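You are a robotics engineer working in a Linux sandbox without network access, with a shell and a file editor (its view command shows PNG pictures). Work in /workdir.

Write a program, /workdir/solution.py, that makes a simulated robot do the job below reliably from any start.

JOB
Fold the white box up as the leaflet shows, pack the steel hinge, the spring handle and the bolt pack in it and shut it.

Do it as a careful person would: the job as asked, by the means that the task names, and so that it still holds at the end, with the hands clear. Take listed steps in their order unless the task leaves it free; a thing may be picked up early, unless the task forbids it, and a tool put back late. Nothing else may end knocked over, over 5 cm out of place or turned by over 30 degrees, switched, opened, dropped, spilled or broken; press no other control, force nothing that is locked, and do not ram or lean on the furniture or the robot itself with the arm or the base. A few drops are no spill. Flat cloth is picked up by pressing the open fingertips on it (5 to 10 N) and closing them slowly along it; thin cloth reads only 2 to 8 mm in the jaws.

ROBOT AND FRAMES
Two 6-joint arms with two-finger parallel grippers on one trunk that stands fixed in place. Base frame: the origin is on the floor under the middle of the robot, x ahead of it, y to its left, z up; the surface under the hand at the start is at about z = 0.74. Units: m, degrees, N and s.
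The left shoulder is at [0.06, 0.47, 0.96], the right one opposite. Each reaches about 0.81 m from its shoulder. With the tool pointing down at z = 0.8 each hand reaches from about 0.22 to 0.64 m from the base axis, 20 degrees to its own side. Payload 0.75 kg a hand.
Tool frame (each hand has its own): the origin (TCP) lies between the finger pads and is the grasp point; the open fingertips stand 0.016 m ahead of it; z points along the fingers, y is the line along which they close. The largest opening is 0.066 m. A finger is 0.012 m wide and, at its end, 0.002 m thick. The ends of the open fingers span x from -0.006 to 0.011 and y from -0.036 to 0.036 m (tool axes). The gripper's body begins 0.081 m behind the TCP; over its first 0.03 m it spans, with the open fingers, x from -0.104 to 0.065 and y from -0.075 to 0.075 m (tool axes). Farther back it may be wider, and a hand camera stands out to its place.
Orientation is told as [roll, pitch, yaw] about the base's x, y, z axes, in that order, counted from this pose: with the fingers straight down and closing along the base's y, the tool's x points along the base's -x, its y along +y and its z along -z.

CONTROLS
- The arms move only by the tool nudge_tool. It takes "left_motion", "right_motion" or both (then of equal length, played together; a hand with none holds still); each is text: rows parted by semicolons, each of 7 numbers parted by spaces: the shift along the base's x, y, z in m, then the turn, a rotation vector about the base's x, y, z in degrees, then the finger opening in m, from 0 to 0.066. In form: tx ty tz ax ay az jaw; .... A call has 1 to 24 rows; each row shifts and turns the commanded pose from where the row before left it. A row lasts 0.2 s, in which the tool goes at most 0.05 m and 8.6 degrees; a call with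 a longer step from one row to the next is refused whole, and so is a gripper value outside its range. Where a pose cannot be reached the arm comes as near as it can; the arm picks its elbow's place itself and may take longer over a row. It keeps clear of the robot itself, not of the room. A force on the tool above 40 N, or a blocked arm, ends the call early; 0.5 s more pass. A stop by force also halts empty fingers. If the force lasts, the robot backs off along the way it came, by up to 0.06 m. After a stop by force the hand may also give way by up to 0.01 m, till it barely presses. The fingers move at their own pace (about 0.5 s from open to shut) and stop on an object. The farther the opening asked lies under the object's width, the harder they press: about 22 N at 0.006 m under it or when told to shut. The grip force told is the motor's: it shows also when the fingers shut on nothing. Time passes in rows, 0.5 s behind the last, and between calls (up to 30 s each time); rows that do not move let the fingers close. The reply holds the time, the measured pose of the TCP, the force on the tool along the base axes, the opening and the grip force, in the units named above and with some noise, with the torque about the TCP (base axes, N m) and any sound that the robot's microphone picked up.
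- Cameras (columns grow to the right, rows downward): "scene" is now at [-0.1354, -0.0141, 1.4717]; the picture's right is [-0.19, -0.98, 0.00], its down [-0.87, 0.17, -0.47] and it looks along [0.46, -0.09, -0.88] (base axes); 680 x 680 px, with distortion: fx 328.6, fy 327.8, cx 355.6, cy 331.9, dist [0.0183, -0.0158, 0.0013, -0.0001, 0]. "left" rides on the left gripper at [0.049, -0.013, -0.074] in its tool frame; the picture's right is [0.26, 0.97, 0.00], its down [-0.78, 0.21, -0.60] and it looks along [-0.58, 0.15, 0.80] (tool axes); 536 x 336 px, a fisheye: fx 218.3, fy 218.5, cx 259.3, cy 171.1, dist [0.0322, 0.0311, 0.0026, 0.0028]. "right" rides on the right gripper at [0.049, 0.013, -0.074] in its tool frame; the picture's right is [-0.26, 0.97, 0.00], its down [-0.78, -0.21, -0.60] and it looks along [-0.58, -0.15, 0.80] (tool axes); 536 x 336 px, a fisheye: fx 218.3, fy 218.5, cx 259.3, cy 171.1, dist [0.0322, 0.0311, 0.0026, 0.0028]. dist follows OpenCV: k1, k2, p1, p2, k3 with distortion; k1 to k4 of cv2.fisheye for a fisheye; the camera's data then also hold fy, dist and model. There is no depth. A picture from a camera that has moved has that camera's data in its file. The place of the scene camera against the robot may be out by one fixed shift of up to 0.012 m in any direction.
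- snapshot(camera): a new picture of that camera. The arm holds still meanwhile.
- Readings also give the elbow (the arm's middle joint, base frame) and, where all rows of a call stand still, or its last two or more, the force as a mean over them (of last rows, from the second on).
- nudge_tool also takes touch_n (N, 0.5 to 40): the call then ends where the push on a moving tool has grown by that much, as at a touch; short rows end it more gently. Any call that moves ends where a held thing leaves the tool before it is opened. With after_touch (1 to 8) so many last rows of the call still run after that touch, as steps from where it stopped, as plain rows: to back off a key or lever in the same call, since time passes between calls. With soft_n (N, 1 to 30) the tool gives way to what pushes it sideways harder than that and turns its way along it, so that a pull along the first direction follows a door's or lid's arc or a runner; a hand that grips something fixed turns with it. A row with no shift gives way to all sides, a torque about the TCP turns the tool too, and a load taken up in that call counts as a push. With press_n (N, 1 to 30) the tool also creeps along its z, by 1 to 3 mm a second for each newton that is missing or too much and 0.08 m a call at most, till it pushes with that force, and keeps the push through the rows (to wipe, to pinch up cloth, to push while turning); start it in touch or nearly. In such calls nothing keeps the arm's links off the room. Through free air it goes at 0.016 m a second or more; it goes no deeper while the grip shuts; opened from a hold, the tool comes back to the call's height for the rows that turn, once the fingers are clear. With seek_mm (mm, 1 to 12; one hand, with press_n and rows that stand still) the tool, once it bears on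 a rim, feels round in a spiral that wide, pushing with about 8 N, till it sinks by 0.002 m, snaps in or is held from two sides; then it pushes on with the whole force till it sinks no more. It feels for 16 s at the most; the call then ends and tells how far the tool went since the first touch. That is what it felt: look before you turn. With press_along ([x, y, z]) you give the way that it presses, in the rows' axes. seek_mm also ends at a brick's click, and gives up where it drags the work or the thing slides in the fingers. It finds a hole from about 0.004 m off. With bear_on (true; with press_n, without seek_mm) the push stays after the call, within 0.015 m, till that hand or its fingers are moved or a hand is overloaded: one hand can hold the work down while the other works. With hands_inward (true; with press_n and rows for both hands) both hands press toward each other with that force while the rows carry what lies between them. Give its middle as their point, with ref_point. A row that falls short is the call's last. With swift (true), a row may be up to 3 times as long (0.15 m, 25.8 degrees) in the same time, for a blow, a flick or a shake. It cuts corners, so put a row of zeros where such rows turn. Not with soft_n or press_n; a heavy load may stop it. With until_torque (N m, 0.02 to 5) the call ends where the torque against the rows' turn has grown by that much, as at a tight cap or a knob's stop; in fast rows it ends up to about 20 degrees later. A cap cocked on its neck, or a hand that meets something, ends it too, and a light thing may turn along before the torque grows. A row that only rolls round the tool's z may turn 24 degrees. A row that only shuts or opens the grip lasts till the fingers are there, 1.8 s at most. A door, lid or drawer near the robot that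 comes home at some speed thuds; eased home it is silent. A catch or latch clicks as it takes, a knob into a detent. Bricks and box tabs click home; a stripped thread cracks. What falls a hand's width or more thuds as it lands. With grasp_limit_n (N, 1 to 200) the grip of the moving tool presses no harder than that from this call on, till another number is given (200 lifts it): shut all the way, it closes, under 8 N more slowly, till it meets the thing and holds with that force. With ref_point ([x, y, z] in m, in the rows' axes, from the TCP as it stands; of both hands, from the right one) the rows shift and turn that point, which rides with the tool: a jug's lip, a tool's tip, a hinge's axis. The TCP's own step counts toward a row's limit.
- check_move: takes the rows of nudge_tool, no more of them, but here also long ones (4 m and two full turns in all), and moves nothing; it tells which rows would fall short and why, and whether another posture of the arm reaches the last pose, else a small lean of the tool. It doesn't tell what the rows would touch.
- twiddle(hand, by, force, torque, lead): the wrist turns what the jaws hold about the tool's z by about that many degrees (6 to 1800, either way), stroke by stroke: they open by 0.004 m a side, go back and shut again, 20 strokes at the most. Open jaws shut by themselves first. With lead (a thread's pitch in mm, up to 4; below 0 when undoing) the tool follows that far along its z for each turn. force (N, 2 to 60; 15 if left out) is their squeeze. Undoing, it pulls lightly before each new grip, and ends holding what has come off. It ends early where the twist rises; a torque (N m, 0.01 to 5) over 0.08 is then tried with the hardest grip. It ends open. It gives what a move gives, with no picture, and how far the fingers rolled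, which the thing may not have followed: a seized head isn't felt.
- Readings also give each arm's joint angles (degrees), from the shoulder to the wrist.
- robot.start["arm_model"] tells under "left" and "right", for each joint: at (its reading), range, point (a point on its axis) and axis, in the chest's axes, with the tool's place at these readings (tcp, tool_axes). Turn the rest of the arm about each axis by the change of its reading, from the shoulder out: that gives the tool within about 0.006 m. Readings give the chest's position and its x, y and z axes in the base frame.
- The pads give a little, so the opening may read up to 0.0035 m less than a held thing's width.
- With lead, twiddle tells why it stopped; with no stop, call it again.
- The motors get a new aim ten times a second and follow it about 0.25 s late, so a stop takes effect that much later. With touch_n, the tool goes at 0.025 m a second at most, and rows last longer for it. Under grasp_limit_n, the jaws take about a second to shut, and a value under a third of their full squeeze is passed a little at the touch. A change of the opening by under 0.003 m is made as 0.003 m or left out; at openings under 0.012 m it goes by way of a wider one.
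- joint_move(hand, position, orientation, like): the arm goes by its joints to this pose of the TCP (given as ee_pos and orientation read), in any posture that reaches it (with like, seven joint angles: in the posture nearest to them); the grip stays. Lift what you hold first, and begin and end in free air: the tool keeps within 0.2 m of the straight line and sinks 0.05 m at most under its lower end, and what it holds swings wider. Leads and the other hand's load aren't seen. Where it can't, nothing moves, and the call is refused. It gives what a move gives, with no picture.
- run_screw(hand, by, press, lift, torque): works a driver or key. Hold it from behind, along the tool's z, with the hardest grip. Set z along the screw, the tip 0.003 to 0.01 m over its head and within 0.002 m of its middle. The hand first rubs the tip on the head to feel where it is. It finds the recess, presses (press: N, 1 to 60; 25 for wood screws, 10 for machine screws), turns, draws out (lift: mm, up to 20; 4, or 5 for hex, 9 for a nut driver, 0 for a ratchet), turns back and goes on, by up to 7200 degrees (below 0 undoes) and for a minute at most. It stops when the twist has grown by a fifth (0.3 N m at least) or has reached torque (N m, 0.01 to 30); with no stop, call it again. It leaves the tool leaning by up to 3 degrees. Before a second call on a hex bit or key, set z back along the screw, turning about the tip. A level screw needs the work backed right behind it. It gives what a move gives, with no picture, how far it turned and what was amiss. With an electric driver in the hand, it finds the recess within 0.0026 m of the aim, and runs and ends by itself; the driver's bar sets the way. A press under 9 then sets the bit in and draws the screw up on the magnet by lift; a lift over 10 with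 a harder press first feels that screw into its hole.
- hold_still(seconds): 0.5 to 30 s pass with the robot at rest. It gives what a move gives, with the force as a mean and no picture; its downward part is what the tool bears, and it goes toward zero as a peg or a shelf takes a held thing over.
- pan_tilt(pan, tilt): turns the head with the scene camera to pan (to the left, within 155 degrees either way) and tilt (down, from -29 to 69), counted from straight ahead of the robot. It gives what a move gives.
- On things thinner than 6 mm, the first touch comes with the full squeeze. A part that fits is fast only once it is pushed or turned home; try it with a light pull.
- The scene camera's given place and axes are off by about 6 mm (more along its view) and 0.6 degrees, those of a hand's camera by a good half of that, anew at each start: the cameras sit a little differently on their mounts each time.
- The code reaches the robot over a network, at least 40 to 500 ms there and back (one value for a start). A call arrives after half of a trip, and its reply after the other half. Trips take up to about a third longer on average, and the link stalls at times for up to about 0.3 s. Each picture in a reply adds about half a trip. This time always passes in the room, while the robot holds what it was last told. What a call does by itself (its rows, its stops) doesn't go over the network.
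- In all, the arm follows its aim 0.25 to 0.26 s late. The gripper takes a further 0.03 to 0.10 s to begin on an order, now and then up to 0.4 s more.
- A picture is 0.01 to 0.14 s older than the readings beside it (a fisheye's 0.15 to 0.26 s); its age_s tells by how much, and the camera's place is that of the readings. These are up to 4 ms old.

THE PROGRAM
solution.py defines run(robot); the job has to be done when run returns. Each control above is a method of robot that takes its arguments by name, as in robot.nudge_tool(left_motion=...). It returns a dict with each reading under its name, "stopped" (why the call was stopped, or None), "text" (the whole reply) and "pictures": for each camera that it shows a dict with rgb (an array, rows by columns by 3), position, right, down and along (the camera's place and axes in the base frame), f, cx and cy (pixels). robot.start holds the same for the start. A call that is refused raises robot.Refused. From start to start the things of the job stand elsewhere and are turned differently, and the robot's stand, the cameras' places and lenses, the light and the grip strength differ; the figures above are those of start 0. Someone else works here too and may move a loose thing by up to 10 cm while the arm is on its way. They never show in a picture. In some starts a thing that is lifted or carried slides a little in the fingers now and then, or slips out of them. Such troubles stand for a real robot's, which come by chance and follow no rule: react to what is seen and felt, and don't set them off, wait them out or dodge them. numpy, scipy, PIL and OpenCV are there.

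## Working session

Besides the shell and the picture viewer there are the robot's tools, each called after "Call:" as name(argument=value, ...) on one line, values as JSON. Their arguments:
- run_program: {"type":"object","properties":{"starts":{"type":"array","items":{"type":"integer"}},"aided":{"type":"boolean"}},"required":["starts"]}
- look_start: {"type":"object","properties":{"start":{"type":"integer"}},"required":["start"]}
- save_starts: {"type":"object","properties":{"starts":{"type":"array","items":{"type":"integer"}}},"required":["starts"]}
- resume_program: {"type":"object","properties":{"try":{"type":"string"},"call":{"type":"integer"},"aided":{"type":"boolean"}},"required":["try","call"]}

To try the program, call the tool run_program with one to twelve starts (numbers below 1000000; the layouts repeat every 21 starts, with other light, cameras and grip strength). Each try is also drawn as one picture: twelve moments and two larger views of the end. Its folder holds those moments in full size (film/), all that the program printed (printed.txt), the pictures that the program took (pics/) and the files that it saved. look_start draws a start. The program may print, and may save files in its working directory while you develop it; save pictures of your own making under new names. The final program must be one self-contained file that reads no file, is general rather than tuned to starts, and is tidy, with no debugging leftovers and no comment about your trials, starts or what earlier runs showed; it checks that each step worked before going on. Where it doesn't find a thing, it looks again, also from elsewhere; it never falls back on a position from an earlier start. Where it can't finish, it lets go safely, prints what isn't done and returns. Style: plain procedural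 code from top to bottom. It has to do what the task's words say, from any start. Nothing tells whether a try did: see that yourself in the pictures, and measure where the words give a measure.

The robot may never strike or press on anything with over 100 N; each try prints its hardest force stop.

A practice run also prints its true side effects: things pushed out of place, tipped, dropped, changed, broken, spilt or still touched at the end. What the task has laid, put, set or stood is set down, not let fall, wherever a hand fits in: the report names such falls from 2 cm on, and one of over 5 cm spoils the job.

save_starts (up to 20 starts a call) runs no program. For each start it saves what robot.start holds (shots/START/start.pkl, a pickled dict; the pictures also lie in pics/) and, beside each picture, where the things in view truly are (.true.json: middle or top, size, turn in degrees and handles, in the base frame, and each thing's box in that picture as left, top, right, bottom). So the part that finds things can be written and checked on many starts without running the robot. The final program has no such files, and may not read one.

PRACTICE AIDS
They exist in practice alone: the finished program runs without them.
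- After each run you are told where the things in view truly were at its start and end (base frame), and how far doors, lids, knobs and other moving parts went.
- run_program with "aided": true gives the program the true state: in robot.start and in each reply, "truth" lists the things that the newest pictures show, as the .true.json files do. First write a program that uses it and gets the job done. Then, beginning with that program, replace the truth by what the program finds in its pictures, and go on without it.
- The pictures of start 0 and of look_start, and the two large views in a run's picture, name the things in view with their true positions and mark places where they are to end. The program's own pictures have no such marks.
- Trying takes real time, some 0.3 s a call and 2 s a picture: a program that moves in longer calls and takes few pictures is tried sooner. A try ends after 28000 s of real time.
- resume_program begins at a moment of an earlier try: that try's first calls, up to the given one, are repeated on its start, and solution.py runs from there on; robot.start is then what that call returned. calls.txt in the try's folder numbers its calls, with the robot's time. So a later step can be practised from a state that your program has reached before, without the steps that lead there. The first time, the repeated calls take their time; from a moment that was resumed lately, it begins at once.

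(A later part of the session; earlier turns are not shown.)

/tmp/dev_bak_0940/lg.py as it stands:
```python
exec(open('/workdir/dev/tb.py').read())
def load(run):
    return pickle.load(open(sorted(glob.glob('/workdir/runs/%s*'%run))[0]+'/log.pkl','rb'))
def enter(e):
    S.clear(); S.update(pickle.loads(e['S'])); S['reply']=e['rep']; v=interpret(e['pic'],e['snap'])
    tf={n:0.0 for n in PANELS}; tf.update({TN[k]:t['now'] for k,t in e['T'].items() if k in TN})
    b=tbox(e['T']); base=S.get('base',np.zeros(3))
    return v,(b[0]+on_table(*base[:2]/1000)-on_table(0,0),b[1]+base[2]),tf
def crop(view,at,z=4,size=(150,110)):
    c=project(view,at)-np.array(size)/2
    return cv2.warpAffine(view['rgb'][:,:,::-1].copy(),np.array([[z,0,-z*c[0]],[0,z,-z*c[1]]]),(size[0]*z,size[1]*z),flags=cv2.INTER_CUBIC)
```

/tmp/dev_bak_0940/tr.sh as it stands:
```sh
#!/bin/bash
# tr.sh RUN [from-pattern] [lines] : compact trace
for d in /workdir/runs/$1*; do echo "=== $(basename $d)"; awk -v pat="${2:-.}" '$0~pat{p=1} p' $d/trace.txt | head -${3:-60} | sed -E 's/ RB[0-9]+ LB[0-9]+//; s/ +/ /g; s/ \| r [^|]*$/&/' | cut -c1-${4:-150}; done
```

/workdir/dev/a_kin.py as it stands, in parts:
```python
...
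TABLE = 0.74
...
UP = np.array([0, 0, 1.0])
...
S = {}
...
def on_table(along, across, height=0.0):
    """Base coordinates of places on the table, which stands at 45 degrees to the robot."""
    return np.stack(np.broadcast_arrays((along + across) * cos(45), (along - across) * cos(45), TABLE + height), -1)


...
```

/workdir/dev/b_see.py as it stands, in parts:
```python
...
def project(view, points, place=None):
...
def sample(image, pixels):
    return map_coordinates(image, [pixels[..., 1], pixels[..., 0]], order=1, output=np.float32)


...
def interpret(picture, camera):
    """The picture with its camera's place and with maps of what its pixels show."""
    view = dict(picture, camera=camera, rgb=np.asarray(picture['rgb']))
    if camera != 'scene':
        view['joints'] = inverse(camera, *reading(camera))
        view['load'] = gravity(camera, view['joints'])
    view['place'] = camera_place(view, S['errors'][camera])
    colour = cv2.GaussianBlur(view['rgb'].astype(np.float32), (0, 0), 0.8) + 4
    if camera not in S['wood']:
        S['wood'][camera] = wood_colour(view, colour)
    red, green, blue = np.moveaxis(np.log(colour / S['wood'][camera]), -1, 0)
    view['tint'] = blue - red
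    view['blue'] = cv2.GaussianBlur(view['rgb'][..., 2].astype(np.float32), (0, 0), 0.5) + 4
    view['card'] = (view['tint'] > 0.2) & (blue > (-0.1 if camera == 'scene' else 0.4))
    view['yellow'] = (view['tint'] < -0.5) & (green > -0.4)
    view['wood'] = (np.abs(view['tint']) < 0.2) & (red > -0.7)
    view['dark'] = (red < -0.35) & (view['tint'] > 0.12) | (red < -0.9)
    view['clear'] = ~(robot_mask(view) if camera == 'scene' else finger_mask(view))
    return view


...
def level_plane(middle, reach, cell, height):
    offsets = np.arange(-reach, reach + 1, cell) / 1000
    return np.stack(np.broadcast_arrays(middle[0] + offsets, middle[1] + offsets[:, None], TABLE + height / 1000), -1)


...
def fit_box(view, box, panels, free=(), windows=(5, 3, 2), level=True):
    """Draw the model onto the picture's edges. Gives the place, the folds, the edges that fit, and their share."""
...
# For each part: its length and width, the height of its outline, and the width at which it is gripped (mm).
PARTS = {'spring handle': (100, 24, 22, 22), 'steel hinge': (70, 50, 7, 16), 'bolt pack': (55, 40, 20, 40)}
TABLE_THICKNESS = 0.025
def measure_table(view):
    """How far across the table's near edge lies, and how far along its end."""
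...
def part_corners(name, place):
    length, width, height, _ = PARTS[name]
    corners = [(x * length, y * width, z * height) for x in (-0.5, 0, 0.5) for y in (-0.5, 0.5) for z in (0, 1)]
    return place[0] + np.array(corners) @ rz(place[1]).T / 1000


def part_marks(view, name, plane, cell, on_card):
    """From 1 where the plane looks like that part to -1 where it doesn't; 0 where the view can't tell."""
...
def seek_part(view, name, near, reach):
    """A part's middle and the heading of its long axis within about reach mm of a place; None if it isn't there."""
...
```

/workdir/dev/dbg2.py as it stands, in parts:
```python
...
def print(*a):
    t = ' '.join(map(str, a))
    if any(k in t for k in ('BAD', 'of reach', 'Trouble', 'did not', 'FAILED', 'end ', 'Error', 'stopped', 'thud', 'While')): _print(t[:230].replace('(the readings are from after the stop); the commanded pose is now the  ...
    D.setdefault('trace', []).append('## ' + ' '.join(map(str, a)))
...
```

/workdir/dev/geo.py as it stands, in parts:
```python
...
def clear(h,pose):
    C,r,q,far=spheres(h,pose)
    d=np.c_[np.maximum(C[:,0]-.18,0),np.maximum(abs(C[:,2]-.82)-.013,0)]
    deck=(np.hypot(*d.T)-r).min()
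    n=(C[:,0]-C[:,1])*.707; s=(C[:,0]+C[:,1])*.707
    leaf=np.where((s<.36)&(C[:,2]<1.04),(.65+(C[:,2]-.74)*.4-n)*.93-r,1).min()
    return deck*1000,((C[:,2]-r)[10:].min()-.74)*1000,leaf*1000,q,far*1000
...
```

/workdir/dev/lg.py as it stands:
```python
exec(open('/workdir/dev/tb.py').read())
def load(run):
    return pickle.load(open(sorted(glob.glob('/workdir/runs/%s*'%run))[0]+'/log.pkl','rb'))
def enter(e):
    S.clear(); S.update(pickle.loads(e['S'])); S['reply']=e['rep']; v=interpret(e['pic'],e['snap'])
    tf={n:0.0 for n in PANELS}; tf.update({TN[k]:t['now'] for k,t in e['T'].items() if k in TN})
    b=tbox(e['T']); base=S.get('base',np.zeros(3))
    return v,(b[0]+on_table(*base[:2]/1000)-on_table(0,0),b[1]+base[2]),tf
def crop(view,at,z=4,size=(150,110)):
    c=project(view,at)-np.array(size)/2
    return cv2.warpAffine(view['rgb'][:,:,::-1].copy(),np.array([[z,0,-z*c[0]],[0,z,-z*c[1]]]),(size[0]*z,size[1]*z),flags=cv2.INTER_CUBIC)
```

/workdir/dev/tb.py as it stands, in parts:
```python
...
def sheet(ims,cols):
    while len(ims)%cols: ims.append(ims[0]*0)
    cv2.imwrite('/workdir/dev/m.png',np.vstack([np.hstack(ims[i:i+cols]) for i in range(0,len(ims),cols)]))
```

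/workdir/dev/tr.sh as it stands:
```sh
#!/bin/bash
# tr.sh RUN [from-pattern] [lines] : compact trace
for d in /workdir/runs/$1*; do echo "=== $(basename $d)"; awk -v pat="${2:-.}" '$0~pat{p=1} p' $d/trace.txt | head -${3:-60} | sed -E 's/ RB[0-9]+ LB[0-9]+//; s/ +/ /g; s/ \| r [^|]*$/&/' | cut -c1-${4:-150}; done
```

```bash
cd /workdir/dev; ./tr.sh 072_start120 '== raise_back_wall' 95 200 | sed -E 's/RS[0-9]+ LS.*IW[0-9]+//' | cut -c1-140
```

```text
=== 072_start120
## == raise_back_wall 298
## 299 look s 1,-1,1 BW~0 LID~0 | s284 n267 a73 
300 s284 n267 a73  | l 77,-13,84 e -1,-3,4 F 4,5,1 j40 L-0
302 s284 n267 a73  | l 76,-13,14 e -2,-2,2 F -0,-0,2 j40 L-0
303 s284 n268 a74  | l 76,-12,13 e -2,-2,1 F 1,2,4 j8 L-0
304 s284 n268 a74  | r -376,-39,90 e -1,1,-0 F 0,-1,2 j0 L44
305 s284 n269 a74  | r -360,-42,20 e -0,-2,-0 F -1,3,3 j0 L44
306 s285 n267 a73 TILT11  | l 79,-12,13 e -1,-2,1 F -4,-7,-4 j8 L-11
307 s286 n267 a74 TILT11  | r -307,-42,18 e -2,-2,-2 F -1,2,2 j0 L44
308 s285 n271 a74 TILT1  LID14 FL3 | l 76,-15,13 e -2,-4,3 F 5,6,2 j8 L-0 | r -285,-42,94 e -2,-1,-0 F -1,1,-5 j0 L45
309 s286 n272 a74  LID15 | r -65,-41,198 e -1,-1,-4 F -6,3,0 j0 L44
310 s286 n272 a74  LID28 | r -14,-41,183 e -2,-1,-5 F -6,4,2 j0 L44
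312 s286 n272 a74  BW43 LID28 | r -301,-37,199 e -1,3,-1 F 1,-2,-3 j0 L34
313 s286 n272 a74  BW43 LID28 | r -418,-21,242 e -1,1,2 F 3,-4,1 j66 L9
## 314 look s -1,-1,1 BW~44 LID~10 | s286 n272 a74  BW43 LID28
## == crease_wings 314
## 315 look s -1,-1,1 BW~40 LID~16 RW~0 LW~0 | s286 n272 a74  BW43 LID28
316 s286 n272 a74  BW43 LID28 | r -245,-110,212 e -2,-1,-3 F -4,5,-0 j60 L26
317 s286 n272 a74  BW43 LID12 | r -186,-108,126 e -1,2,-2 F -4,4,1 j60 L26
318 s285 n272 a74  BW43 LID20 | r -182,-107,128 e 3,2,-1 F -2,4,2 j2 L26
319 s285 n274 a75  BW43 LID9 LW110 FL-23 | r -148,-78,150 e -6,-7,-3 F 6,-7,-1 j2 L26
321 s284 n272 a74  BW43 LID22 LW60 FL-11 | r -160,-93,140 e 3,3,1 F 7,-6,0 j2 L26
322 s284 n272 a74  BW43 LID11 LW60 FL-11 | r -160,-94,141 e 3,2,2 F 1,-2,-0 j25 L27
323 s284 n272 a74  BW43 LID11 LW60 FL-11 | r -224,-94,226 e -1,2,-0 F 1,0,-4 j25 L26
324 s284 n272 a74  BW43 LID11 LW60 FL-11 | r -244,109,218 e -1,-0,3 F 4,-3,1 j60 L27
325 s284 n272 a74  BW43 LID11 LW60 FL-11 | r -185,110,126 e -0,1,-2 F -5,1,0 j60 L26
326 s282 n272 a74  BW43 LID18 LW60 FL-11 | r -182,110,127 e 3,0,-1 F -1,0,1 j2 L26
327 s283 n272 a73  BW43 LID9 LW60 RW111 FL-27 | r -142,77,152 e 1,5,-2 F -5,2,-0 j2 L25
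329 s279 n273 a74  BW43 LID19 LW60 RW60 FL-13 | r -161,97,143 e 2,1,4 F 8,-2,-1 j2 L27
330 s279 n272 a74  BW43 LID12 LW60 RW60 FL-13 | r -161,97,143 e 2,1,4 F 1,-0,0 j25 L27
331 s279 n272 a74  BW43 LID12 LW60 RW60 FL-13 | r -223,97,228 e -1,1,2 F 1,-0,-4 j25 L26
332 s279 n272 a74  BW40 LID12 LW60 RW60 FL-13 | r -417,-11,242 e -1,2,2 F 2,-4,1 j66 L9
## 333 look s 1,-1,1 BW~44 LID~4 RW~60 LW~44 | s279 n272 a74  BW40 LID12 LW60 RW60 FL-13
## It did not yet work to crease_wings.
334 s279 n272 a74  BW40 LID12 LW60 RW60 FL-13 | l 75,-19,17 e -1,-6,5 F 2,3,0 j23 L-1
335 s279 n272 a74  BW40 LID12 LW60 RW60 FL-13 | l 77,-6,78 e -0,-7,6 F -4,-6,-3 j23 L-1
336 s279 n272 a74  BW40 LID12 LW60 RW60 FL-13 | l 76,-6,112 e -1,-7,8 F -0,-1,-3 j23 L-1
338 s279 n272 a74  BW40 LID11 LW60 RW60 FL-13 | l 263,167,227 e -1,-1,7 F -2,-4,0 j66 L-3
340 s279 n272 a74  BW40 LID11 LW60 RW60 FL-13 | r -412,-13,239 e -1,1,-1 F -2,3,-2 j66 L8
## 341 look s 0,-1,1 BW~44 LID~4 RW~60 LW~52 | s279 n272 a74  BW40 LID11 LW60 RW60 FL-13
342 s279 n272 a74  BW40 LID11 LW60 RW60 FL-13 | l 76,-12,84 e -2,-2,4 F 3,4,1 j40 L-0
344 s279 n272 a74  BW40 LID11 LW60 RW60 FL-13 | l 76,-11,14 e -2,-1,2 F -0,-0,2 j40 L-0
345 s279 n273 a74  BW40 LID11 LW60 RW60 FL-13 | l 76,-11,13 e -2,-1,1 F 1,-0,5 j8 L-0
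346 s279 n273 a74  BW40 LID11 LW60 RW60 FL-13 | r -411,-16,241 e -0,-0,1 F -1,2,-1 j66 L8
## 347 look s 0,-1,1 BW~44 LID~4 RW~60 LW~44 | s279 n273 a74  BW40 LID11 LW60 RW60 FL-13
## It did not yet work to crease_wings.
348 s279 n273 a74  BW40 LID11 LW60 RW60 FL-13 | l 77,-13,13 e -0,-1,0 F 0,1,0 j23 L-0
349 s279 n273 a74  BW40 LID11 LW60 RW60 FL-13 | l 76,-2,77 e -1,-4,6 F -4,-7,-3 j23 L-1
350 s279 n273 a74  BW40 LID11 LW60 RW60 FL-13 | l 75,-2,111 e -2,-3,6 F -1,-1,-3 j23 L-1
352 s279 n273 a74  BW40 LID11 LW60 RW60 FL-13 | l 264,166,228 e -3,-2,8 F -1,-3,-0 j66 L-4
354 s279 n273 a74  BW40 LID11 LW60 RW60 FL-13 | r -410,-12,240 e -1,1,-0 F -1,-0,3 j66 L8
## 355 look s 0,-1,1 BW~44 LID~4 RW~60 LW~40(BAD) | s279 n273 a74  BW40 LID11 LW60 RW60 FL-13
356 s279 n273 a74  BW40 LID11 LW60 RW60 FL-13 | l 78,-12,82 e 0,-1,2 F 4,5,1 j40 L-0
358 s279 n273 a74  BW40 LID11 LW60 RW60 FL-13 | l 77,-13,14 e -1,-3,2 F -0,-1,2 j40 L-0
359 s279 n273 a74  BW40 LID11 LW60 RW60 FL-13 | l 77,-12,13 e -1,-2,1 F -1,-1,6 j8 L-0
360 s279 n273 a74  BW40 LID11 LW60 RW60 FL-13 | r -250,-102,205 e -1,1,-3 F -3,4,-0 j60 L26
361 s279 n273 a74  BW40 LID11 LW60 RW60 FL-13 | r -180,-103,126 e -1,0,-3 F -3,4,1 j60 L26
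362 s277 n273 a73  BW40 LID19 LW41 RW60 FL-13 | r -175,-101,128 e 4,2,-1 F -2,3,2 j3 L26
363 s278 n274 a75 TILT1  BW40 LID11 LW113 RW60 FL-17 | r -144,-72,150 e -1,-1,-3 F 7,-6,-2 j2 L26
365 s274 n272 a73  BW40 LID24 LW62 RW60 | r -167,-89,134 e 7,7,2 F 7,-4,-1 j2 L27
366 s274 n272 a73  BW40 LID18 LW62 RW60 FL-8 | r -168,-91,134 e 6,5,2 F 1,-2,2 j25 L27
367 s274 n272 a73  BW40 LID18 LW62 RW60 FL-8 | r -245,-95,210 e -1,1,0 F 4,-4,-1 j25 L26
368 s274 n272 a73  BW41 LID18 LW62 RW60 FL-8 | r -410,-13,243 e -1,0,3 F 2,-3,1 j66 L9
## 369 look s 1,-1,1 BW~36 LID~16 RW~64 LW~60 | s274 n272 a73  BW41 LID18 LW62 RW60 FL-8
## == crease_flap 369
## 370 look s 0,-1,1 BW~36 LID~16 FL~0 | s274 n272 a73  BW41 LID18 LW62 RW60 FL-8
371 s274 n272 a73  BW41 LID12 LW62 RW60 FL-8 | r -266,-21,209 e -1,-0,-2 F -2,4,-1 j60 L35
372 s274 n272 a73  BW41 LID12 LW62 RW60 FL-8 | r -230,-1,167 e -1,-1,-0 F 0,-1,3 j60 L35
373 s274 n272 a73  BW41 LID11 LW62 RW60 | r -230,-1,166 e -0,-1,-2 F -1,1,2 j2 L35
374 s274 n272 a73  BW41 LID12 LW62 RW60 FL96 | r -265,-1,89 e -1,-1,-1 F -6,2,2 j2 L-30
376 s274 n273 a73  BW41 LID12 LW62 RW60 FL56 | r -214,-1,170 e -1,-1,-1 F -0,-2,-4 j2 L-16
377 s274 n272 a73  BW41 LID13 LW62 RW60 FL56 | r -214,-1,170 e -0,-1,-0 F 1,-1,0 j30 L-16
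378 s275 n272 a73  BW41 LID11 LW62 RW60 FL56 | r -200,-16,213 e -1,1,-2 F -6,4,-1 j30 L-16
379 s275 n272 a73  BW41 LID11 LW62 RW60 FL56 | l 81,-13,12 e -1,-1,-0 F -1,-1,2 j30 L-0
380 s275 n272 a73  BW41 LID11 LW62 RW60 FL56 | l 76,-11,91 e -2,-1,1 F -0,-1,-4 j30 L-0
381 s275 n272 a73  BW41 LID11 LW62 RW60 FL56 | l 265,169,227 e -2,-1,7 F -1,-2,-1 j66 L-3 | r -405,-23,243 e 0,1,3 F 2,-3,2 j66 L9
## 382 look s 0,-1,2 BW~20 LID~16 FL~56 | s275 n272 a73  BW41 LID11 LW62 RW60 FL56
## == pack 382
## 383 look s -0,-1,2 BW~20 LID~16 | s275 n272 a73  BW41 LID11 LW62 RW60 FL56
384 s275 n272 a73  BW24 LID11 LW62 RW60 FL56 | r -192,-260,114 e -2,2,-7 F -8,9,-1 j66 L-0
387 s275 n272 a73  BW24 LID11 LW62 RW60 FL56 | r -197,-252,4 e -2,2,-7 F -2,3,2 j48 L-0
388 s275 n272 a73  BW24 LID11 LW62 RW60 FL56 | r -196,-252,-1 e -2,2,-12 F -1,2,5 j48 L-0
389 s275 n272 a73  BW24 LID11 LW62 RW60 FL56 | r -196,-252,-1 e -2,2,-12 F -3,4,6 j22 L-0
390 s275 n272 a73  BW24 LID11 LW62 RW60 FL56 | r -196,-252,14 e -2,2,-17 F 4,-3,-5 j22 L-1
392 s275 n272 a73  BW24 LID11 LW62 RW60 FL56 | r -197,-251,58 e -3,2,-11 F 0,-2,-4 j22 L-1
393 s275 n272 a73  BW24 LID11 LW62 RW60 FL56 | r -197,-252,69 e -2,2,-9 F 4,-7,-4 j22 L-1
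394 s275 n272 a73  BW24 LID11 LW62 RW60 FL56 | r -37,5,68 e -2,1,-9 F 9,-3,-4 j22 L-1
395 s275 n272 a73  BW24 LID11 LW62 RW60 FL56 | r -37,5,10 e -3,1,-4 F 1,-0,0 j22 L-0
396 s275 n272 a73  BW24 LID11 LW62 RW60 FL56 | r -37,5,4 e -3,1,-10 F 1,-1,1 j22 L-0
397 s275 n272 a73  BW24 LID11 LW62 RW60 FL56 | r -38,6,3 e -4,2,-11 F -6,2,2 j32 L-1
398 s275 n272 a73  BW24 LID11 LW62 RW60 FL56 | r -35,5,125 e -1,1,-9 F -1,-0,-3 j32 L-1
400 s275 n272 a73  BW24 LID11 LW62 RW60 FL56 | r -409,-20,243 e -3,1,3 F 3,-3,2 j66 L9
## 400 carry spring handle right (0, (0, 0)) to 251,288 was off -9,-5
## 401 look s 0,-1,2 BW~20 LID~16 | s275 n272 a73  BW24 LID11 LW62 RW60 FL56
402 s275 n272 a73  BW24 LID11 LW62 RW60 FL56 | l 249,-134,125 e -0,2,2 F 2,10,-0 j66 L-2
```

```bash
cd /workdir/dev; ./tr.sh 072_start120 '== tuck_wings' 62 220 | sed -E 's/RS[0-9]+ LS.*IW[0-9]+//' | cut -c1-170; echo; ./tr.sh 072_start133 '== tuck_flap' 16 220 | sed -E 's/RS[0-9]+ LS.*IW[0-9]+//' | cut -c1-170; cd ../runs; for d in 069_* 070_* 072_*; do echo $d $(awk '/== crease_wings/{p=1} /== crease_flap/{p=0} p' $d/trace.txt | grep -o 'FL-\?[0-9]*' | tr '\n' ' '); done
```

```text
=== 072_start120
## == tuck_wings 437
440 s275 n272 a73  BW24 LID11 LW62 RW60 FL56 | l -72,183,168 e -0,3,2 F 7,3,-0 j66 L4 | r -298,-24,175 e -1,1,-2 F 0,0,2 j0 L51
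442 s275 n272 a73  BW24 LID11 LW62 RW60 FL56 | r -255,-25,81 e -1,-0,0 F -2,3,3 j0 L51
443 s275 n272 a73  BW69 LID19 LW62 RW60 FL56 | r -114,-26,183 e -2,-1,-4 F -5,4,0 j0 L51
444 s275 n272 a73  BW90 LID25 LW62 RW60 FL56 | r -36,-26,158 e -2,-1,-2 F -6,3,2 j0 L44
446 s275 n272 a73  BW67 LID17 LW62 RW60 FL56 | r -122,-24,165 e 0,1,-2 F 4,-4,-3 j0 L44
447 s274 n273 a74  BW65 LID16 LW62 RW60 FL55 | r -115,-88,150 e -1,1,-3 F -3,4,2 j66 L48
448 s274 n273 a74  BW88 LID19 LW62 RW60 FL55 | r -50,-79,144 e -3,-0,-4 F -5,5,1 j66 L48
449 s274 n273 a74  BW88 LID19 LW62 RW60 FL55 | l -71,92,168 e 0,2,3 F 9,6,-2 j66 L4
450 s274 n273 a74  BW88 LID19 LW62 RW60 FL55 | l -49,81,159 e -1,2,0 F -8,-6,-0 j66 L4 | r -49,-78,144 e -2,-0,-4 F -5,4,1 j66 L48
451 s274 n272 a73  BW86 LID20 LW75 RW70 FL55 | l -53,58,161 e -5,8,2 F 8,8,-0 j66 L4 | r -52,-60,144 e -5,-11,-4 F 5,-8,-3 j66 L48
452 s274 n274 a74  BW82 LID23 LW91 RW112 FL55 | l -64,44,160 e -16,21,2 F 12,15,0 j66 L4 | r -61,-54,145 e -14,-32,-3 F 2,-12,-2 j66 L49
453 s274 n276 a76  BW88 LID27 LW105 RW113 FL55 | l -43,41,150 e -17,18,0 F -7,-1,1 j66 L-7 | r -38,-52,139 e -12,-30,0 F -6,-3,2 j66 L50
454 s274 n276 a76  BW89 LID34 LW105 RW113 FL55 | l -28,41,141 e -16,18,0 F -6,0,0 j66 L-8 | r -24,-51,130 e -10,-30,0 F -5,-4,4 j66 L50
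455 s274 n276 a76  BW89 LID43 LW105 RW114 FL55 | l -16,40,129 e -15,18,-1 F -5,1,1 j66 L-8 | r -13,-51,120 e -10,-30,0 F -6,-4,4 j66 L51
456 s274 n276 a76  BW89 LID55 LW105 RW114 FL55 | l -2,40,112 e -13,15,-3 F -5,0,-2 j66 L-8 | r -2,-51,105 e -10,-28,0 F -6,-2,4 j66 L52
457 s275 n275 a75  BW90 LID63 LW105 RW106 FL55 | l 14,43,95 e -7,9,-3 F -6,-2,-4 j66 L-8 | r 9,-50,89 e -6,-18,1 F -6,0,5 j66 L52
458 s277 n274 a75  BW90 LID64 LW88 RW87 FL55 | l -17,127,173 e -2,1,4 F -1,-1,-4 j66 L-8 | r -23,-123,151 e -1,0,-8 F 1,0,-3 j66 L51
460 s277 n274 a75  BW90 LID64 LW88 RW87 FL55 | l 266,170,227 e -1,1,7 F -1,-4,-1 j66 L-3 | r -407,-18,241 e -1,3,1 F 2,-3,2 j66 L9
## 461 look s 0,-0,0 BW~88 LID~64 | s277 n274 a75  BW90 LID64 LW88 RW87 FL55
## == tuck_flap 461
## 462 look s 2,-1,1 BW~88 LID~66 FL~54 | s277 n274 a75  BW90 LID64 LW88 RW87 FL55
463 s277 n274 a75  BW90 LID64 LW88 RW87 FL55 | l 38,11,169 e -2,1,2 F 6,5,-1 j66 L7 | r -126,-10,67 e -1,-0,-3 F -4,3,2 j0 L29
465 s279 n274 a75  BW90 LID64 LW88 RW87 FL55 | l 55,11,130 e -0,1,-2 F -3,-3,-2 j66 L7 | r -92,-9,18 e -3,0,-4 F -6,4,2 j0 L29
466 s280 n273 a75  BW90 LID62 LW88 RW87 FL55 | l 59,11,121 e -0,1,1 F -2,-1,2 j66 L7 | r -90,-10,18 e -4,-0,-4 F -6,4,2 j0 L29
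467 s283 n272 a75  BW90 LID62 LW88 RW87 FL66 | l 47,9,115 e 2,-1,2 F -2,-2,2 j52 L3 | r -88,-11,16 e -5,-1,-5 F -10,5,2 j0 L29
468 s284 n270 a76  BW86 LID75 LW88 RW87 FL57 | l 44,2,109 e 10,-8,5 F -0,-7,2 j40 L-5 | r -87,-13,15 e -9,-3,-7 F -11,5,2 j0 L29
469 s284 n270 a76  BW86 LID78 LW88 RW88 FL57 | l 48,-5,100 e 22,-14,3 F 7,-0,7 j39 L-6 | r -87,-14,13 e -11,-4,-9 F -14,5,1 j0 L28
470 s284 n270 a76  BW87 LID83 LW88 RW88 FL57 | l 52,-5,88 e 22,-15,3 F 3,-6,1 j39 L-12 | r -86,-14,13 e -11,-4,-9 F -13,5,2 j0 L28
471 s284 n270 a76  BW87 LID88 LW88 RW88 FL41 | l 55,-6,76 e 23,-16,5 F 6,-7,2 j39 L-19 | r -86,-14,13 e -11,-4,-9 F -13,3,1 j0 L28
472 s284 n270 a77  BW88 LID91 LW88 RW88 | l 47,-6,70 e 12,-15,12 F 4,-3,10 j38 L-27 | r -86,-14,13 e -10,-4,-9 F -6,0,0 j0 L28
473 s287 n262 a80  BW90 LID89 LW88 RW88 | l 46,10,68 e -7,-0,8 F 1,4,4 j66 L-11 | r -89,-8,18 e -0,2,-4 F 5,-4,-4 j0 L29
474 s288 n261 a80  BW90 LID89 LW88 RW88 FL4 | l 50,11,64 e -7,1,7 F 1,5,4 j66 L-6 | r -121,-8,57 e -1,2,-3 F 6,-4,-4 j0 L29
475 s288 n261 a80  BW90 LID89 LW88 RW88 FL9 | l 67,11,130 e -2,1,3 F -0,-1,-4 j66 L-5 | r -151,-8,118 e -1,2,-2 F 5,-4,-3 j0 L30
476 s288 n261 a80  BW90 LID89 LW88 RW88 FL9 | l 270,165,227 e -1,1,7 F -2,-4,0 j66 L-4 | r -409,-1,245 e 0,2,5 F 3,-3,1 j66 L8
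## 477 look s -0,-1,1 BW~88 LID~87 FL~40 | s288 n261 a80  BW90 LID89 LW88 RW88 FL9
## It did not yet work to tuck_flap.
479 s288 n261 a80  BW90 LID89 LW88 RW88 FL9 | l 267,136,223 e -0,-1,3 F -0,0,2 j66 L-4
481 s288 n261 a80  BW90 LID89 LW88 RW88 FL9 | r -423,22,240 e -0,1,-0 F 0,0,3 j66 L7
483 s288 n261 a80  BW90 LID89 LW88 RW88 FL9 | l 60,8,140 e -2,-2,3 F 4,3,1 j66 L-5 | r -126,-11,68 e -1,-1,-2 F -4,3,2 j0 L29
485 s288 n261 a80  BW90 LID89 LW88 RW88 FL9 | l 68,8,101 e -1,-2,2 F -0,-0,3 j66 L-6 | r -91,-10,18 e -3,-0,-4 F -7,4,2 j0 L29
486 s288 n260 a80  BW90 LID89 LW88 RW88 FL9 | l 69,8,90 e -1,-2,3 F 0,-0,2 j66 L-6 | r -91,-11,17 e -4,-1,-5 F -7,4,2 j0 L29
487 s291 n259 a80  BW90 LID89 LW88 RW88 FL9 | l 54,8,86 e -1,-1,3 F -0,-1,3 j52 L-10 | r -87,-12,18 e -5,-2,-4 F -6,4,2 j0 L29
488 s294 n256 a80  BW90 LID88 LW88 RW88 FL9 | l 40,9,82 e -1,-1,2 F -2,-3,2 j40 L-17 | r -84,-12,17 e -6,-2,-5 F -7,4,2 j0 L29
489 s297 n255 a80  BW90 LID88 LW88 RW88 FL9 | l 30,6,81 e -1,-3,3 F 4,5,1 j37 L-17 | r -81,-12,18 e -6,-2,-4 F -7,4,2 j0 L29
490 s297 n255 a80  BW90 LID88 LW88 RW88 FL9 | l 30,6,81 e -2,-4,3 F 4,4,1 j37 L-17 | r -81,-12,18 e -6,-2,-4 F -6,4,2 j0 L29
491 s297 n255 a80  BW90 LID88 LW88 RW88 FL9 | l 33,9,72 e 0,-1,0 F -2,-1,1 j37 L-20 | r -81,-12,18 e -5,-2,-4 F -7,4,1 j0 L29
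492 s297 n255 a80  BW88 LID92 LW88 RW88 FL-23 | l 29,9,67 e -6,-1,9 F 2,3,13 j36 L-27 | r -81,-12,18 e -5,-2,-4 F -2,-1,-0 j0 L29
493 s313 n239 a76  BW88 LID92 LW88 RW88 FL-14 | l 47,9,65 e -6,-0,6 F 2,4,3 j65 L-10 | r -89,-9,19 e -1,0,-3 F 5,-4,-4 j0 L29
494 s313 n239 a76  BW88 LID92 LW88 RW88 FL-13 | l 51,8,63 e -6,-1,6 F 2,4,4 j65 L-5 | r -122,-9,58 e -2,1,-2 F 4,-5,-3 j0 L29
495 s313 n239 a76  BW88 LID91 LW88 RW88 FL-6 | l 67,8,130 e -1,-2,3 F 0,-1,-4 j66 L-5 | r -152,-10,118 e -2,0,-2 F 5,-4,-2 j0 L29
496 s313 n239 a76  BW88 LID91 LW88 RW88 FL-6 | l 267,138,226 e 0,1,6 F -2,-5,0 j66 L-5 | r -423,20,242 e -0,0,2 F 1,-4,2 j66 L7
## 497 look s 1,-2,1 BW~84 LID~90 FL~40 | s313 n239 a76  BW88 LID91 LW88 RW88 FL-6
## It did not yet work to tuck_flap.
499 s313 n239 a76  BW88 LID91 LW88 RW88 FL-6 | l 223,147,223 e -0,-1,3 F 0,-1,2 j66 L-3
501 s313 n239 a76  BW88 LID91 LW88 RW88 FL-6 | r -458,-12,239 e -0,1,-1 F -0,-0,2 j66 L8
503 s313 n239 a76  BW88 LID91 LW88 RW88 FL-6 | l 59,5,141 e -3,-5,4 F 3,3,1 j66 L-5 | r -127,-10,65 e -2,-0,-4 F -4,3,2 j0 L29
505 s315 n238 a76  BW88 LID91 LW88 RW88 FL-5 | l 67,6,102 e -2,-3,2 F 0,-1,3 j66 L-5 | r -92,-11,16 e -4,-1,-6 F -7,4,2 j0 L29
506 s315 n238 a76  BW88 LID91 LW88 RW88 FL-5 | l 68,7,90 e -2,-3,3 F -0,-1,3 j66 L-5 | r -91,-11,16 e -5,-1,-6 F -7,4,2 j0 L29
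507 s319 n235 a76  BW88 LID91 LW88 RW88 FL-5 | l 53,7,86 e -2,-3,3 F -1,-1,2 j52 L-10 | r -87,-12,17 e -5,-2,-5 F -7,3,2 j0 L29
508 s322 n233 a76  BW88 LID91 LW88 RW88 FL-5 | l 40,8,82 e -1,-2,2 F -1,-2,2 j40 L-17 | r -84,-13,16 e -6,-3,-5 F -8,4,2 j0 L29
509 s325 n231 a76  BW88 LID91 LW88 RW88 FL-5 | l 30,7,81 e -1,-2,3 F 2,4,3 j40 L-17 | r -80,-13,17 e -5,-3,-5 F -8,5,2 j0 L29

=== 072_start133
## == tuck_flap 427
## 428 look s -0,0,0 BW~84 LID~69 FL~40 | s292 n271 a73  BW90 LID61 LW87 RW87 FL53
429 s292 n271 a73  BW90 LID61 LW87 RW87 FL53 | l 38,10,171 e 0,1,2 F 6,5,-0 j66 L8 | r -128,-11,69 e -3,-1,-1 F -4,3,2 j0 L29
431 s292 n271 a73  BW90 LID61 LW87 RW87 FL53 | l 51,11,138 e -2,1,4 F -3,-3,1 j66 L8 | r -91,-9,19 e -3,1,-3 F -4,2,2 j0 L29
432 s292 n271 a73  BW90 LID61 LW87 RW87 FL53 | l 56,10,124 e -1,1,1 F -1,1,2 j66 L8 | r -90,-10,18 e -4,0,-4 F -6,4,2 j0 L29
433 s294 n270 a73  BW90 LID61 LW87 RW87 FL66 | l 47,9,116 e 2,-1,2 F -5,-7,-0 j52 L3 | r -88,-12,17 e -6,-2,-5 F -9,4,2 j0 L29
434 s298 n271 a73  BW85 LID69 LW87 RW87 FL96 | l 43,3,109 e 10,-7,4 F -1,-6,2 j41 L-5 | r -87,-13,14 e -9,-3,-8 F -12,4,2 j0 L28
435 s299 n271 a72  BW85 LID71 LW87 RW87 FL121 | l 39,1,101 e 13,-9,4 F 5,0,5 j39 L-7 | r -86,-14,12 e -11,-4,-9 F -14,4,2 j0 L28
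436 s299 n271 a72  BW86 LID74 LW87 RW87 FL124 | l 42,1,90 e 12,-9,5 F 1,-6,1 j39 L-12 | r -86,-14,13 e -10,-4,-9 F -13,3,1 j0 L28
437 s299 n271 a73  BW86 LID80 LW87 RW87 FL125 | l 45,0,77 e 13,-9,5 F 2,-5,1 j39 L-19 | r -86,-15,13 e -10,-5,-9 F -11,3,2 j0 L28
438 s299 n271 a73  BW87 LID86 LW87 RW88 FL126 | l 47,0,61 e 12,-10,3 F 6,-1,4 j39 L-26 | r -85,-15,13 e -9,-5,-9 F -0,-3,-2 j0 L28
439 s301 n267 a74  BW87 LID84 LW87 RW88 FL93 | l 50,7,66 e -3,-2,6 F 2,5,2 j66 L-10 | r -89,-11,19 e -1,-1,-3 F 6,-5,-4 j0 L29
440 s301 n267 a74  BW89 LID85 LW87 RW88 FL94 | l 53,8,64 e -4,-2,7 F 1,4,3 j66 L-5 | r -121,-10,59 e -1,-0,-1 F 5,-3,-4 j0 L29
441 s301 n267 a74  BW90 LID85 LW87 RW88 FL94 | l 68,11,130 e -0,1,3 F 1,-0,-4 j66 L-5 | r -151,-9,120 e -1,1,0 F 5,-4,-2 j0 L30
442 s301 n267 a74  BW90 LID85 LW87 RW88 FL94 | l 252,183,227 e -2,1,7 F -2,-5,1 j66 L-3 | r -414,-25,243 e 0,0,3 F 2,-4,1 j66 L9
## 443 look s -1,-0,0 BW~84 LID~87 FL~66 | s301 n267 a74  BW90 LID85 LW87 RW88 FL94
069_start11 FL-12 FL-3 FL-3 FL-3 FL-3 FL-10 FL-25 FL-12 FL-12 FL-12 FL-12 FL-12
069_start18 FL-13 FL-3 FL-3 FL-3 FL-3 FL-8 FL-25 FL-11 FL-11 FL-11 FL-11 FL-11
069_start4 FL-21 FL-9 FL-9 FL-9 FL-9 FL-9 FL-10 FL-27 FL-13 FL-13 FL-13 FL-13 FL-13
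069_start8 FL-16 FL-6 FL-6 FL-6 FL-6 FL-6 FL-9 FL-27 FL-13 FL-13 FL-13 FL-13 FL-13
070_start111
070_start133 FL-19 FL-8 FL-8 FL-8 FL-8 FL-8 FL-8 FL-28 FL-13 FL-13 FL-13 FL-13 FL-13
070_start157 FL-15 FL-4 FL-4 FL-4 FL-4 FL-4 FL-8 FL-27 FL-12 FL-12 FL-12 FL-12 FL-12
070_start180 FL-19 FL-8 FL-7 FL-7 FL-7 FL-7 FL-9 FL-23 FL-11 FL-11 FL-11 FL-11 FL-11
070_start21 FL-16 FL-6 FL-6 FL-6 FL-6 FL-6 FL-10 FL-27 FL-13 FL-13 FL-13 FL-13 FL-13
070_start43 FL-17 FL-3 FL-3 FL-3 FL-3 FL-3 FL-9 FL-26 FL-12 FL-12 FL-12 FL-12 FL-12
070_start65 FL-19 FL-8 FL-8 FL-8 FL-8 FL-8 FL-8 FL-29 FL-13 FL-13 FL-13 FL-13 FL-13
070_start87 FL-29 FL-14 FL-14 FL-14 FL-14 FL-14
072_start111 FL-23 FL-11 FL-11 FL-11 FL-11 FL-11 FL-11 FL-28 FL-14 FL-14 FL-14 FL-14 FL-14
072_start120 FL-23 FL-11 FL-11 FL-11 FL-11 FL-11 FL-11 FL-27 FL-13 FL-13 FL-13 FL-13 FL-13 FL-13 FL-13 FL-13 FL-13 FL-13 FL-13 FL-13 FL-13 FL-13 FL-13 FL-13 FL-13 FL-13 FL-13 FL-13 FL-13 FL-13 FL-13 FL-13 FL-13 FL-13 FL-13 FL-13 FL-17 FL-8 FL-8 FL-8 FL-8
072_start133 FL-18 FL-7 FL-7 FL-7 FL-7 FL-7 FL-8 FL-26 FL-12 FL-12 FL-12 FL-12 FL-12
072_start142 FL-23 FL-11 FL-11 FL-11 FL-11 FL-11 FL-11 FL-27 FL-13 FL-13 FL-13 FL-13 FL-13
072_start164 FL-17 FL-5 FL-5 FL-5 FL-5 FL-5 FL-13 FL-28 FL-12 FL-12 FL-12 FL-12 FL-12
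072_start187 FL-14 FL-4 FL-4 FL-4 FL-4 FL-4 FL-4 FL-20 FL-9 FL-9 FL-9 FL-9 FL-9
072_start209 FL-24 FL-11 FL-11 FL-11 FL-11 FL-11 FL-11 FL-28 FL-12 FL-12 FL-12 FL-12 FL-12
072_start26 FL-17 FL-7 FL-7 FL-7 FL-7 FL-7 FL-7 FL-28 FL-13 FL-13 FL-13 FL-13 FL-13
072_start51 FL-15 FL-5 FL-5 FL-5 FL-5 FL-5 FL-6 FL-28 FL-13 FL-13 FL-13 FL-13 FL-13
072_start76
072_start98 FL-20 FL-8 FL-8 FL-8 FL-8 FL-8 FL-9 FL-28 FL-13 FL-13 FL-13 FL-13 FL-13
```

```bash
cd /workdir/dev; cat > t32.py <<'E'
exec(open('lg.py').read())
L=load('072_start98'); ims=[]
for e in [e for e in L if e['step']=='pack'][-14:-8]:
    v,b,tf=enter(e)
    r=seek_part(v,'bolt pack',on_table(0.3,0.42),300); print(e['n'],e['snap'],r,e['T']['bolt pack']['centre'])
    plane=level_plane(b[0],120,1.2,10); m=part_marks(v,'bolt pack',plane,1.2,False)
    px=project(v,plane); im=np.stack([sample(v['rgb'][...,k].astype(np.float32),px) for k in (2,1,0)],-1).astype(np.uint8)
    ims+=[im,np.repeat(np.uint8(127+127*m)[...,None],3,2)]
sheet(ims,6)
E
python3 t32.py
```

```text
508 right (array([0.41, 0.03, 0.74]), np.float64(81.0)) [0.407, 0.024, 0.76]
510 scene None [0.407, 0.024, 0.76]
515 scene None [0.407, 0.024, 0.76]
518 left None [0.407, 0.024, 0.76]
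522 right None [0.407, 0.024, 0.76]
528 scene None [0.407, 0.024, 0.76]
```

View /workdir/dev/m.png

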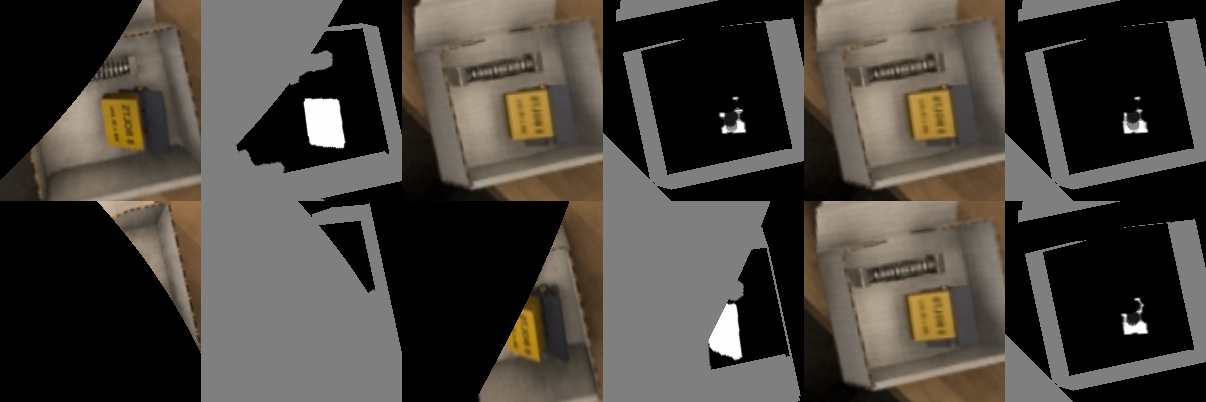

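```bash
cd /workdir/dev; cat > t33.py <<'E'
exec(open('lg.py').read())
for d in sorted(glob.glob('/workdir/runs/07[02]_*')):
    L=load(d.split('/')[-1]); out=[]
    for cam in ('scene','left','right'):
        es=[e for e in L if e['snap']==cam and e['step'] in ('clear_the_way','pack','first_survey')]
        W=[];P=[]
        for e in es[::max(1,len(es)//5)]:
            v,b,tf=enter(e); c=np.array(e['T']['bolt pack']['centre'])
            t=on_table(*np.mgrid[0.1:0.6:0.004,0.22:0.56:0.004]); px=project(v,t); ok=(sample(v['clear'],px)>0.99)&(np.linalg.norm(t-c,axis=-1)>0.08)
            W.append(sample(v['tint'],px)[ok])
            if cam=='scene':
                pc=part_corners('bolt pack',(c*(1,1,0)+TABLE*UP,e['T']['bolt pack']['yaw'])); m=c+0.01*UP
                q=m+np.random.default_rng(0).uniform(-.015,.015,(200,3))*(1,1,0); px=project(v,q)
                if sample(v['clear'],px).min()>0.99: P.append(np.percentile(sample(v['tint'],px),80))
        W=np.concatenate(W) if W else np.zeros(1); out.append('%s wood %.2f %.2f'%(cam[0],*np.percentile(W,(0.1,2)))+(' pack %s'%np.round(P,2) if P else ''))
    print(d.split('/')[-1][4:].ljust(9),' | '.join(out))
E
python3 t33.py
```

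```text
start111  s wood -0.06 -0.04 pack [-0.73 -0.74 -0.72 -0.73 -0.73 -0.75 -0.71 -0.73 -0.73] | l wood -0.09 -0.06 | r wood -0.14 -0.06
start133  s wood -0.10 -0.06 pack [-1.33 -1.39 -1.35 -1.08 -1.15 -1.14] | l wood -0.44 -0.07 | r wood -0.13 -0.08
start157  s wood -0.07 -0.04 pack [-0.89 -0.87 -1.52 -1.51 -1.52] | l wood -0.19 -0.07 | r wood -0.15 -0.08
start180  s wood -0.07 -0.04 pack [-1.42 -1.43 -1.36 -1.32 -1.38] | l wood -0.16 -0.06 | r wood -1.53 -0.10
start21   s wood -0.06 -0.04 pack [-1.34 -1.36 -1.35 -1.33 -1.34] | l wood -0.11 -0.05 | r wood -0.27 -0.06
start43   s wood -0.06 -0.04 pack [-1.05 -1.06 -0.99 -1.13 -1.29] | l wood -0.12 -0.04 | r wood -0.20 -0.07
start65   s wood -0.05 -0.03 pack [-1.41 -1.43 -1.4  -1.39 -1.35 -1.35] | l wood -0.54 -0.07 | r wood -0.14 -0.05
start87   s wood -0.05 -0.04 pack [-1.17 -1.17 -1.35 -1.33 -1.33 -1.37] | l wood -0.16 -0.07 | r wood -0.11 -0.07
start111  s wood -0.07 -0.04 pack [-0.73 -0.74 -0.52 -0.52 -0.52] | l wood -0.13 -0.06 | r wood -0.10 -0.06
start120  s wood -0.05 -0.04 pack [-1.03 -1.03 -1.08 -1.09 -1.06 -1.25] | l wood -0.11 -0.06 | r wood -0.09 -0.06
start133  s wood -0.11 -0.06 pack [-1.33 -1.39 -1.36 -1.32 -1.38 -1.4 ] | l wood -0.42 -0.07 | r wood -0.13 -0.08
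start142  s wood -0.06 -0.04 pack [-0.85 -0.86 -0.86 -0.85 -0.85] | l wood -0.18 -0.06 | r wood -0.17 -0.06
start164  s wood -0.07 -0.04 pack [-1.16 -1.19 -1.09 -1.22 -1.27 -1.19] | l wood -0.16 -0.06 | r wood -0.15 -0.05
start187  s wood -0.07 -0.04 pack [-1.36 -1.38 -1.35 -1.37 -1.39 -1.45] | l wood -0.24 -0.06 | r wood -0.08 -0.05
start209  s wood -0.06 -0.04 pack [-1.03 -1.03 -1.12 -0.97 -0.94 -0.84] | l wood -0.14 -0.07 | r wood -0.14 -0.07
start26   s wood -0.06 -0.04 pack [-1.13 -1.15 -0.9  -0.87 -0.88] | l wood -0.09 -0.04 | r wood -0.15 -0.06
start51   s wood -0.07 -0.04 pack [-1.18 -1.18 -1.15 -1.2  -1.18 -1.17 -1.32] | l wood -0.13 -0.05 | r wood -0.14 -0.08
start76   s wood -0.06 -0.04 pack [-0.93 -0.94 -0.95 -0.94 -0.94 -0.94] | l wood -1.00 -0.05 | r wood -0.19 -0.06
start98   s wood -0.06 -0.04 pack [-0.19 -1.26 -1.23 -0.43 -0.43 -0.42] | l wood -0.09 -0.06 | r wood -1.22 -0.08
```

```bash
cd /workdir/dev; sed -i "s/view\['yellow'\] = (view\['tint'\] < -0.5)/view['yellow'] = (view['tint'] < -0.24)/" b_see.py; cat > t34.py <<'E'
exec(open('lg.py').read())
from multiprocessing import Pool
cv2.setNumThreads(1)
_bm=best_match; SC=[]
def best_match(*a):
    r=_bm(*a); SC.append(r[1]); return r
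def one(d):
    L=load(d.split('/')[-1]); R={n:[] for n in PARTS}
    for e in L:
        if e['snap']!='scene' or e['step'] not in ('clear_the_way','pack'): continue
        v,b,tf=enter(e)
        if 'edge' not in S: measure_table(v)
        S['folds'].update({k:tf[k] for k in ('back wall','lid')} if 0 else {})
        S['box']=fit_box(v,b,[0,1,2,3,7,10])[0] if e['step']=='pack' else S['box']
        for n in PARTS:
            SC.clear(); r=seek_part(v,n,on_table(0.3,0.42),300); c=np.array(e['T'][n]['centre'])
            R[n].append('%.0f%s'%(100*max(SC[1::2]),'' if r and np.linalg.norm((r[0]-c)[:2])<0.022 else '*'))
    return d.split('/')[-1][4:].ljust(9)+' | '.join(n[:3]+' '+' '.join(v) for n,v in R.items())
with Pool(2) as p: print('\n'.join(p.map(one,sorted(glob.glob('/workdir/runs/07[02]_*')))))
E
OMP_NUM_THREADS=1 python3 t34.py | cut -c1-230
```

```text
start111 spr  | ste  | bol 
start133 spr 79 66 66 57 87 85 82 79 79 | ste 86 87 82 83 82 51 79 79 79 | bol 87 86 81 81 82 84 84 83 83
start157 spr 87 74 73 73 86 76 66 | ste 86 86 84 83 82 81 80 | bol 88 87 88 87 88 88 71
start180 spr 87 77 76 74 82 72 79 | ste 87 87 85 85 83 76 75 | bol 90 90 90 90 89 90 75
start21  spr 85 81 82 81 82 85 80 | ste 87 87 83 69 69 79 82 | bol 90 91 90 89 90 89 73
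start43  spr 84 87 86 86 83 68 65 | ste 84 84 81 81 81 82 67 | bol 81 80 80 79 79 81 76
start65  spr 83 82 82 82 81 57 78 74 75 | ste 89 87 86 87 86 87 86 81 83 | bol 90 91 90 90 86 84 86 84 69
start87  spr 84 73 73 74 74 65 68 63 | ste 86 85 84 85 85 80 80 81 | bol 84 85 85 85 84 85 85 74
start111 spr 84 86 86 86 87 85 86 | ste 85 85 83 83 83 84 85 | bol 83 83 83 82 82 82 69
start120 spr 87 80 80 80 75 83 82 85 | ste 90 90 88 85 86 85 84 84 | bol 85 84 85 84 84 84 84 70
start133 spr 78 64 64 64 66 83 81 82 | ste 87 87 85 83 83 85 85 88 | bol 87 87 88 87 85 86 86 75
start142 spr 84 84 86 86 81 79 80 | ste 88 85 88 87 87 85 87 | bol 85 84 85 86 85 85 73
start164 spr 86 78 75 78 82 78 76 77 | ste 88 88 86 86 86 85 84 85 | bol 88 88 87 87 85 86 86 72
start187 spr 84 86 86 87 86 83 87 84 | ste 85 85 81 81 81 82 79 80 | bol 86 86 86 87 87 87 87 70
start209 spr 85 78 78 78 80 83 83 83 83 | ste 87 87 85 85 85 86 86 86 88 | bol 87 86 86 83 85 86 85 84 76
start26  spr 84 73 74 70 85 85 87 | ste 85 85 84 85 84 83 84 | bol 84 85 84 85 84 85 71
start51  spr 86 81 81 81 82 83 80 81 70 69 | ste 88 88 85 85 86 85 79 79 77 77 | bol 89 88 88 88 89 89 89 89 88 75
start76  spr  | ste  | bol 
start98  spr 86 75 74 73 74 73 86 84 87 87 87 85 84 84 77 77 78 79 79 83 79 80 73 78 80 85 78 79 | ste 86 85 86 86 84 84 84 78 69 67 65 72 71 42* 43* 43* 43* 43* 43* 41* 43* 42* 43* 43* 44* 42* 43* 43* | bol 86 86 87 87 87 86 86 8
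```

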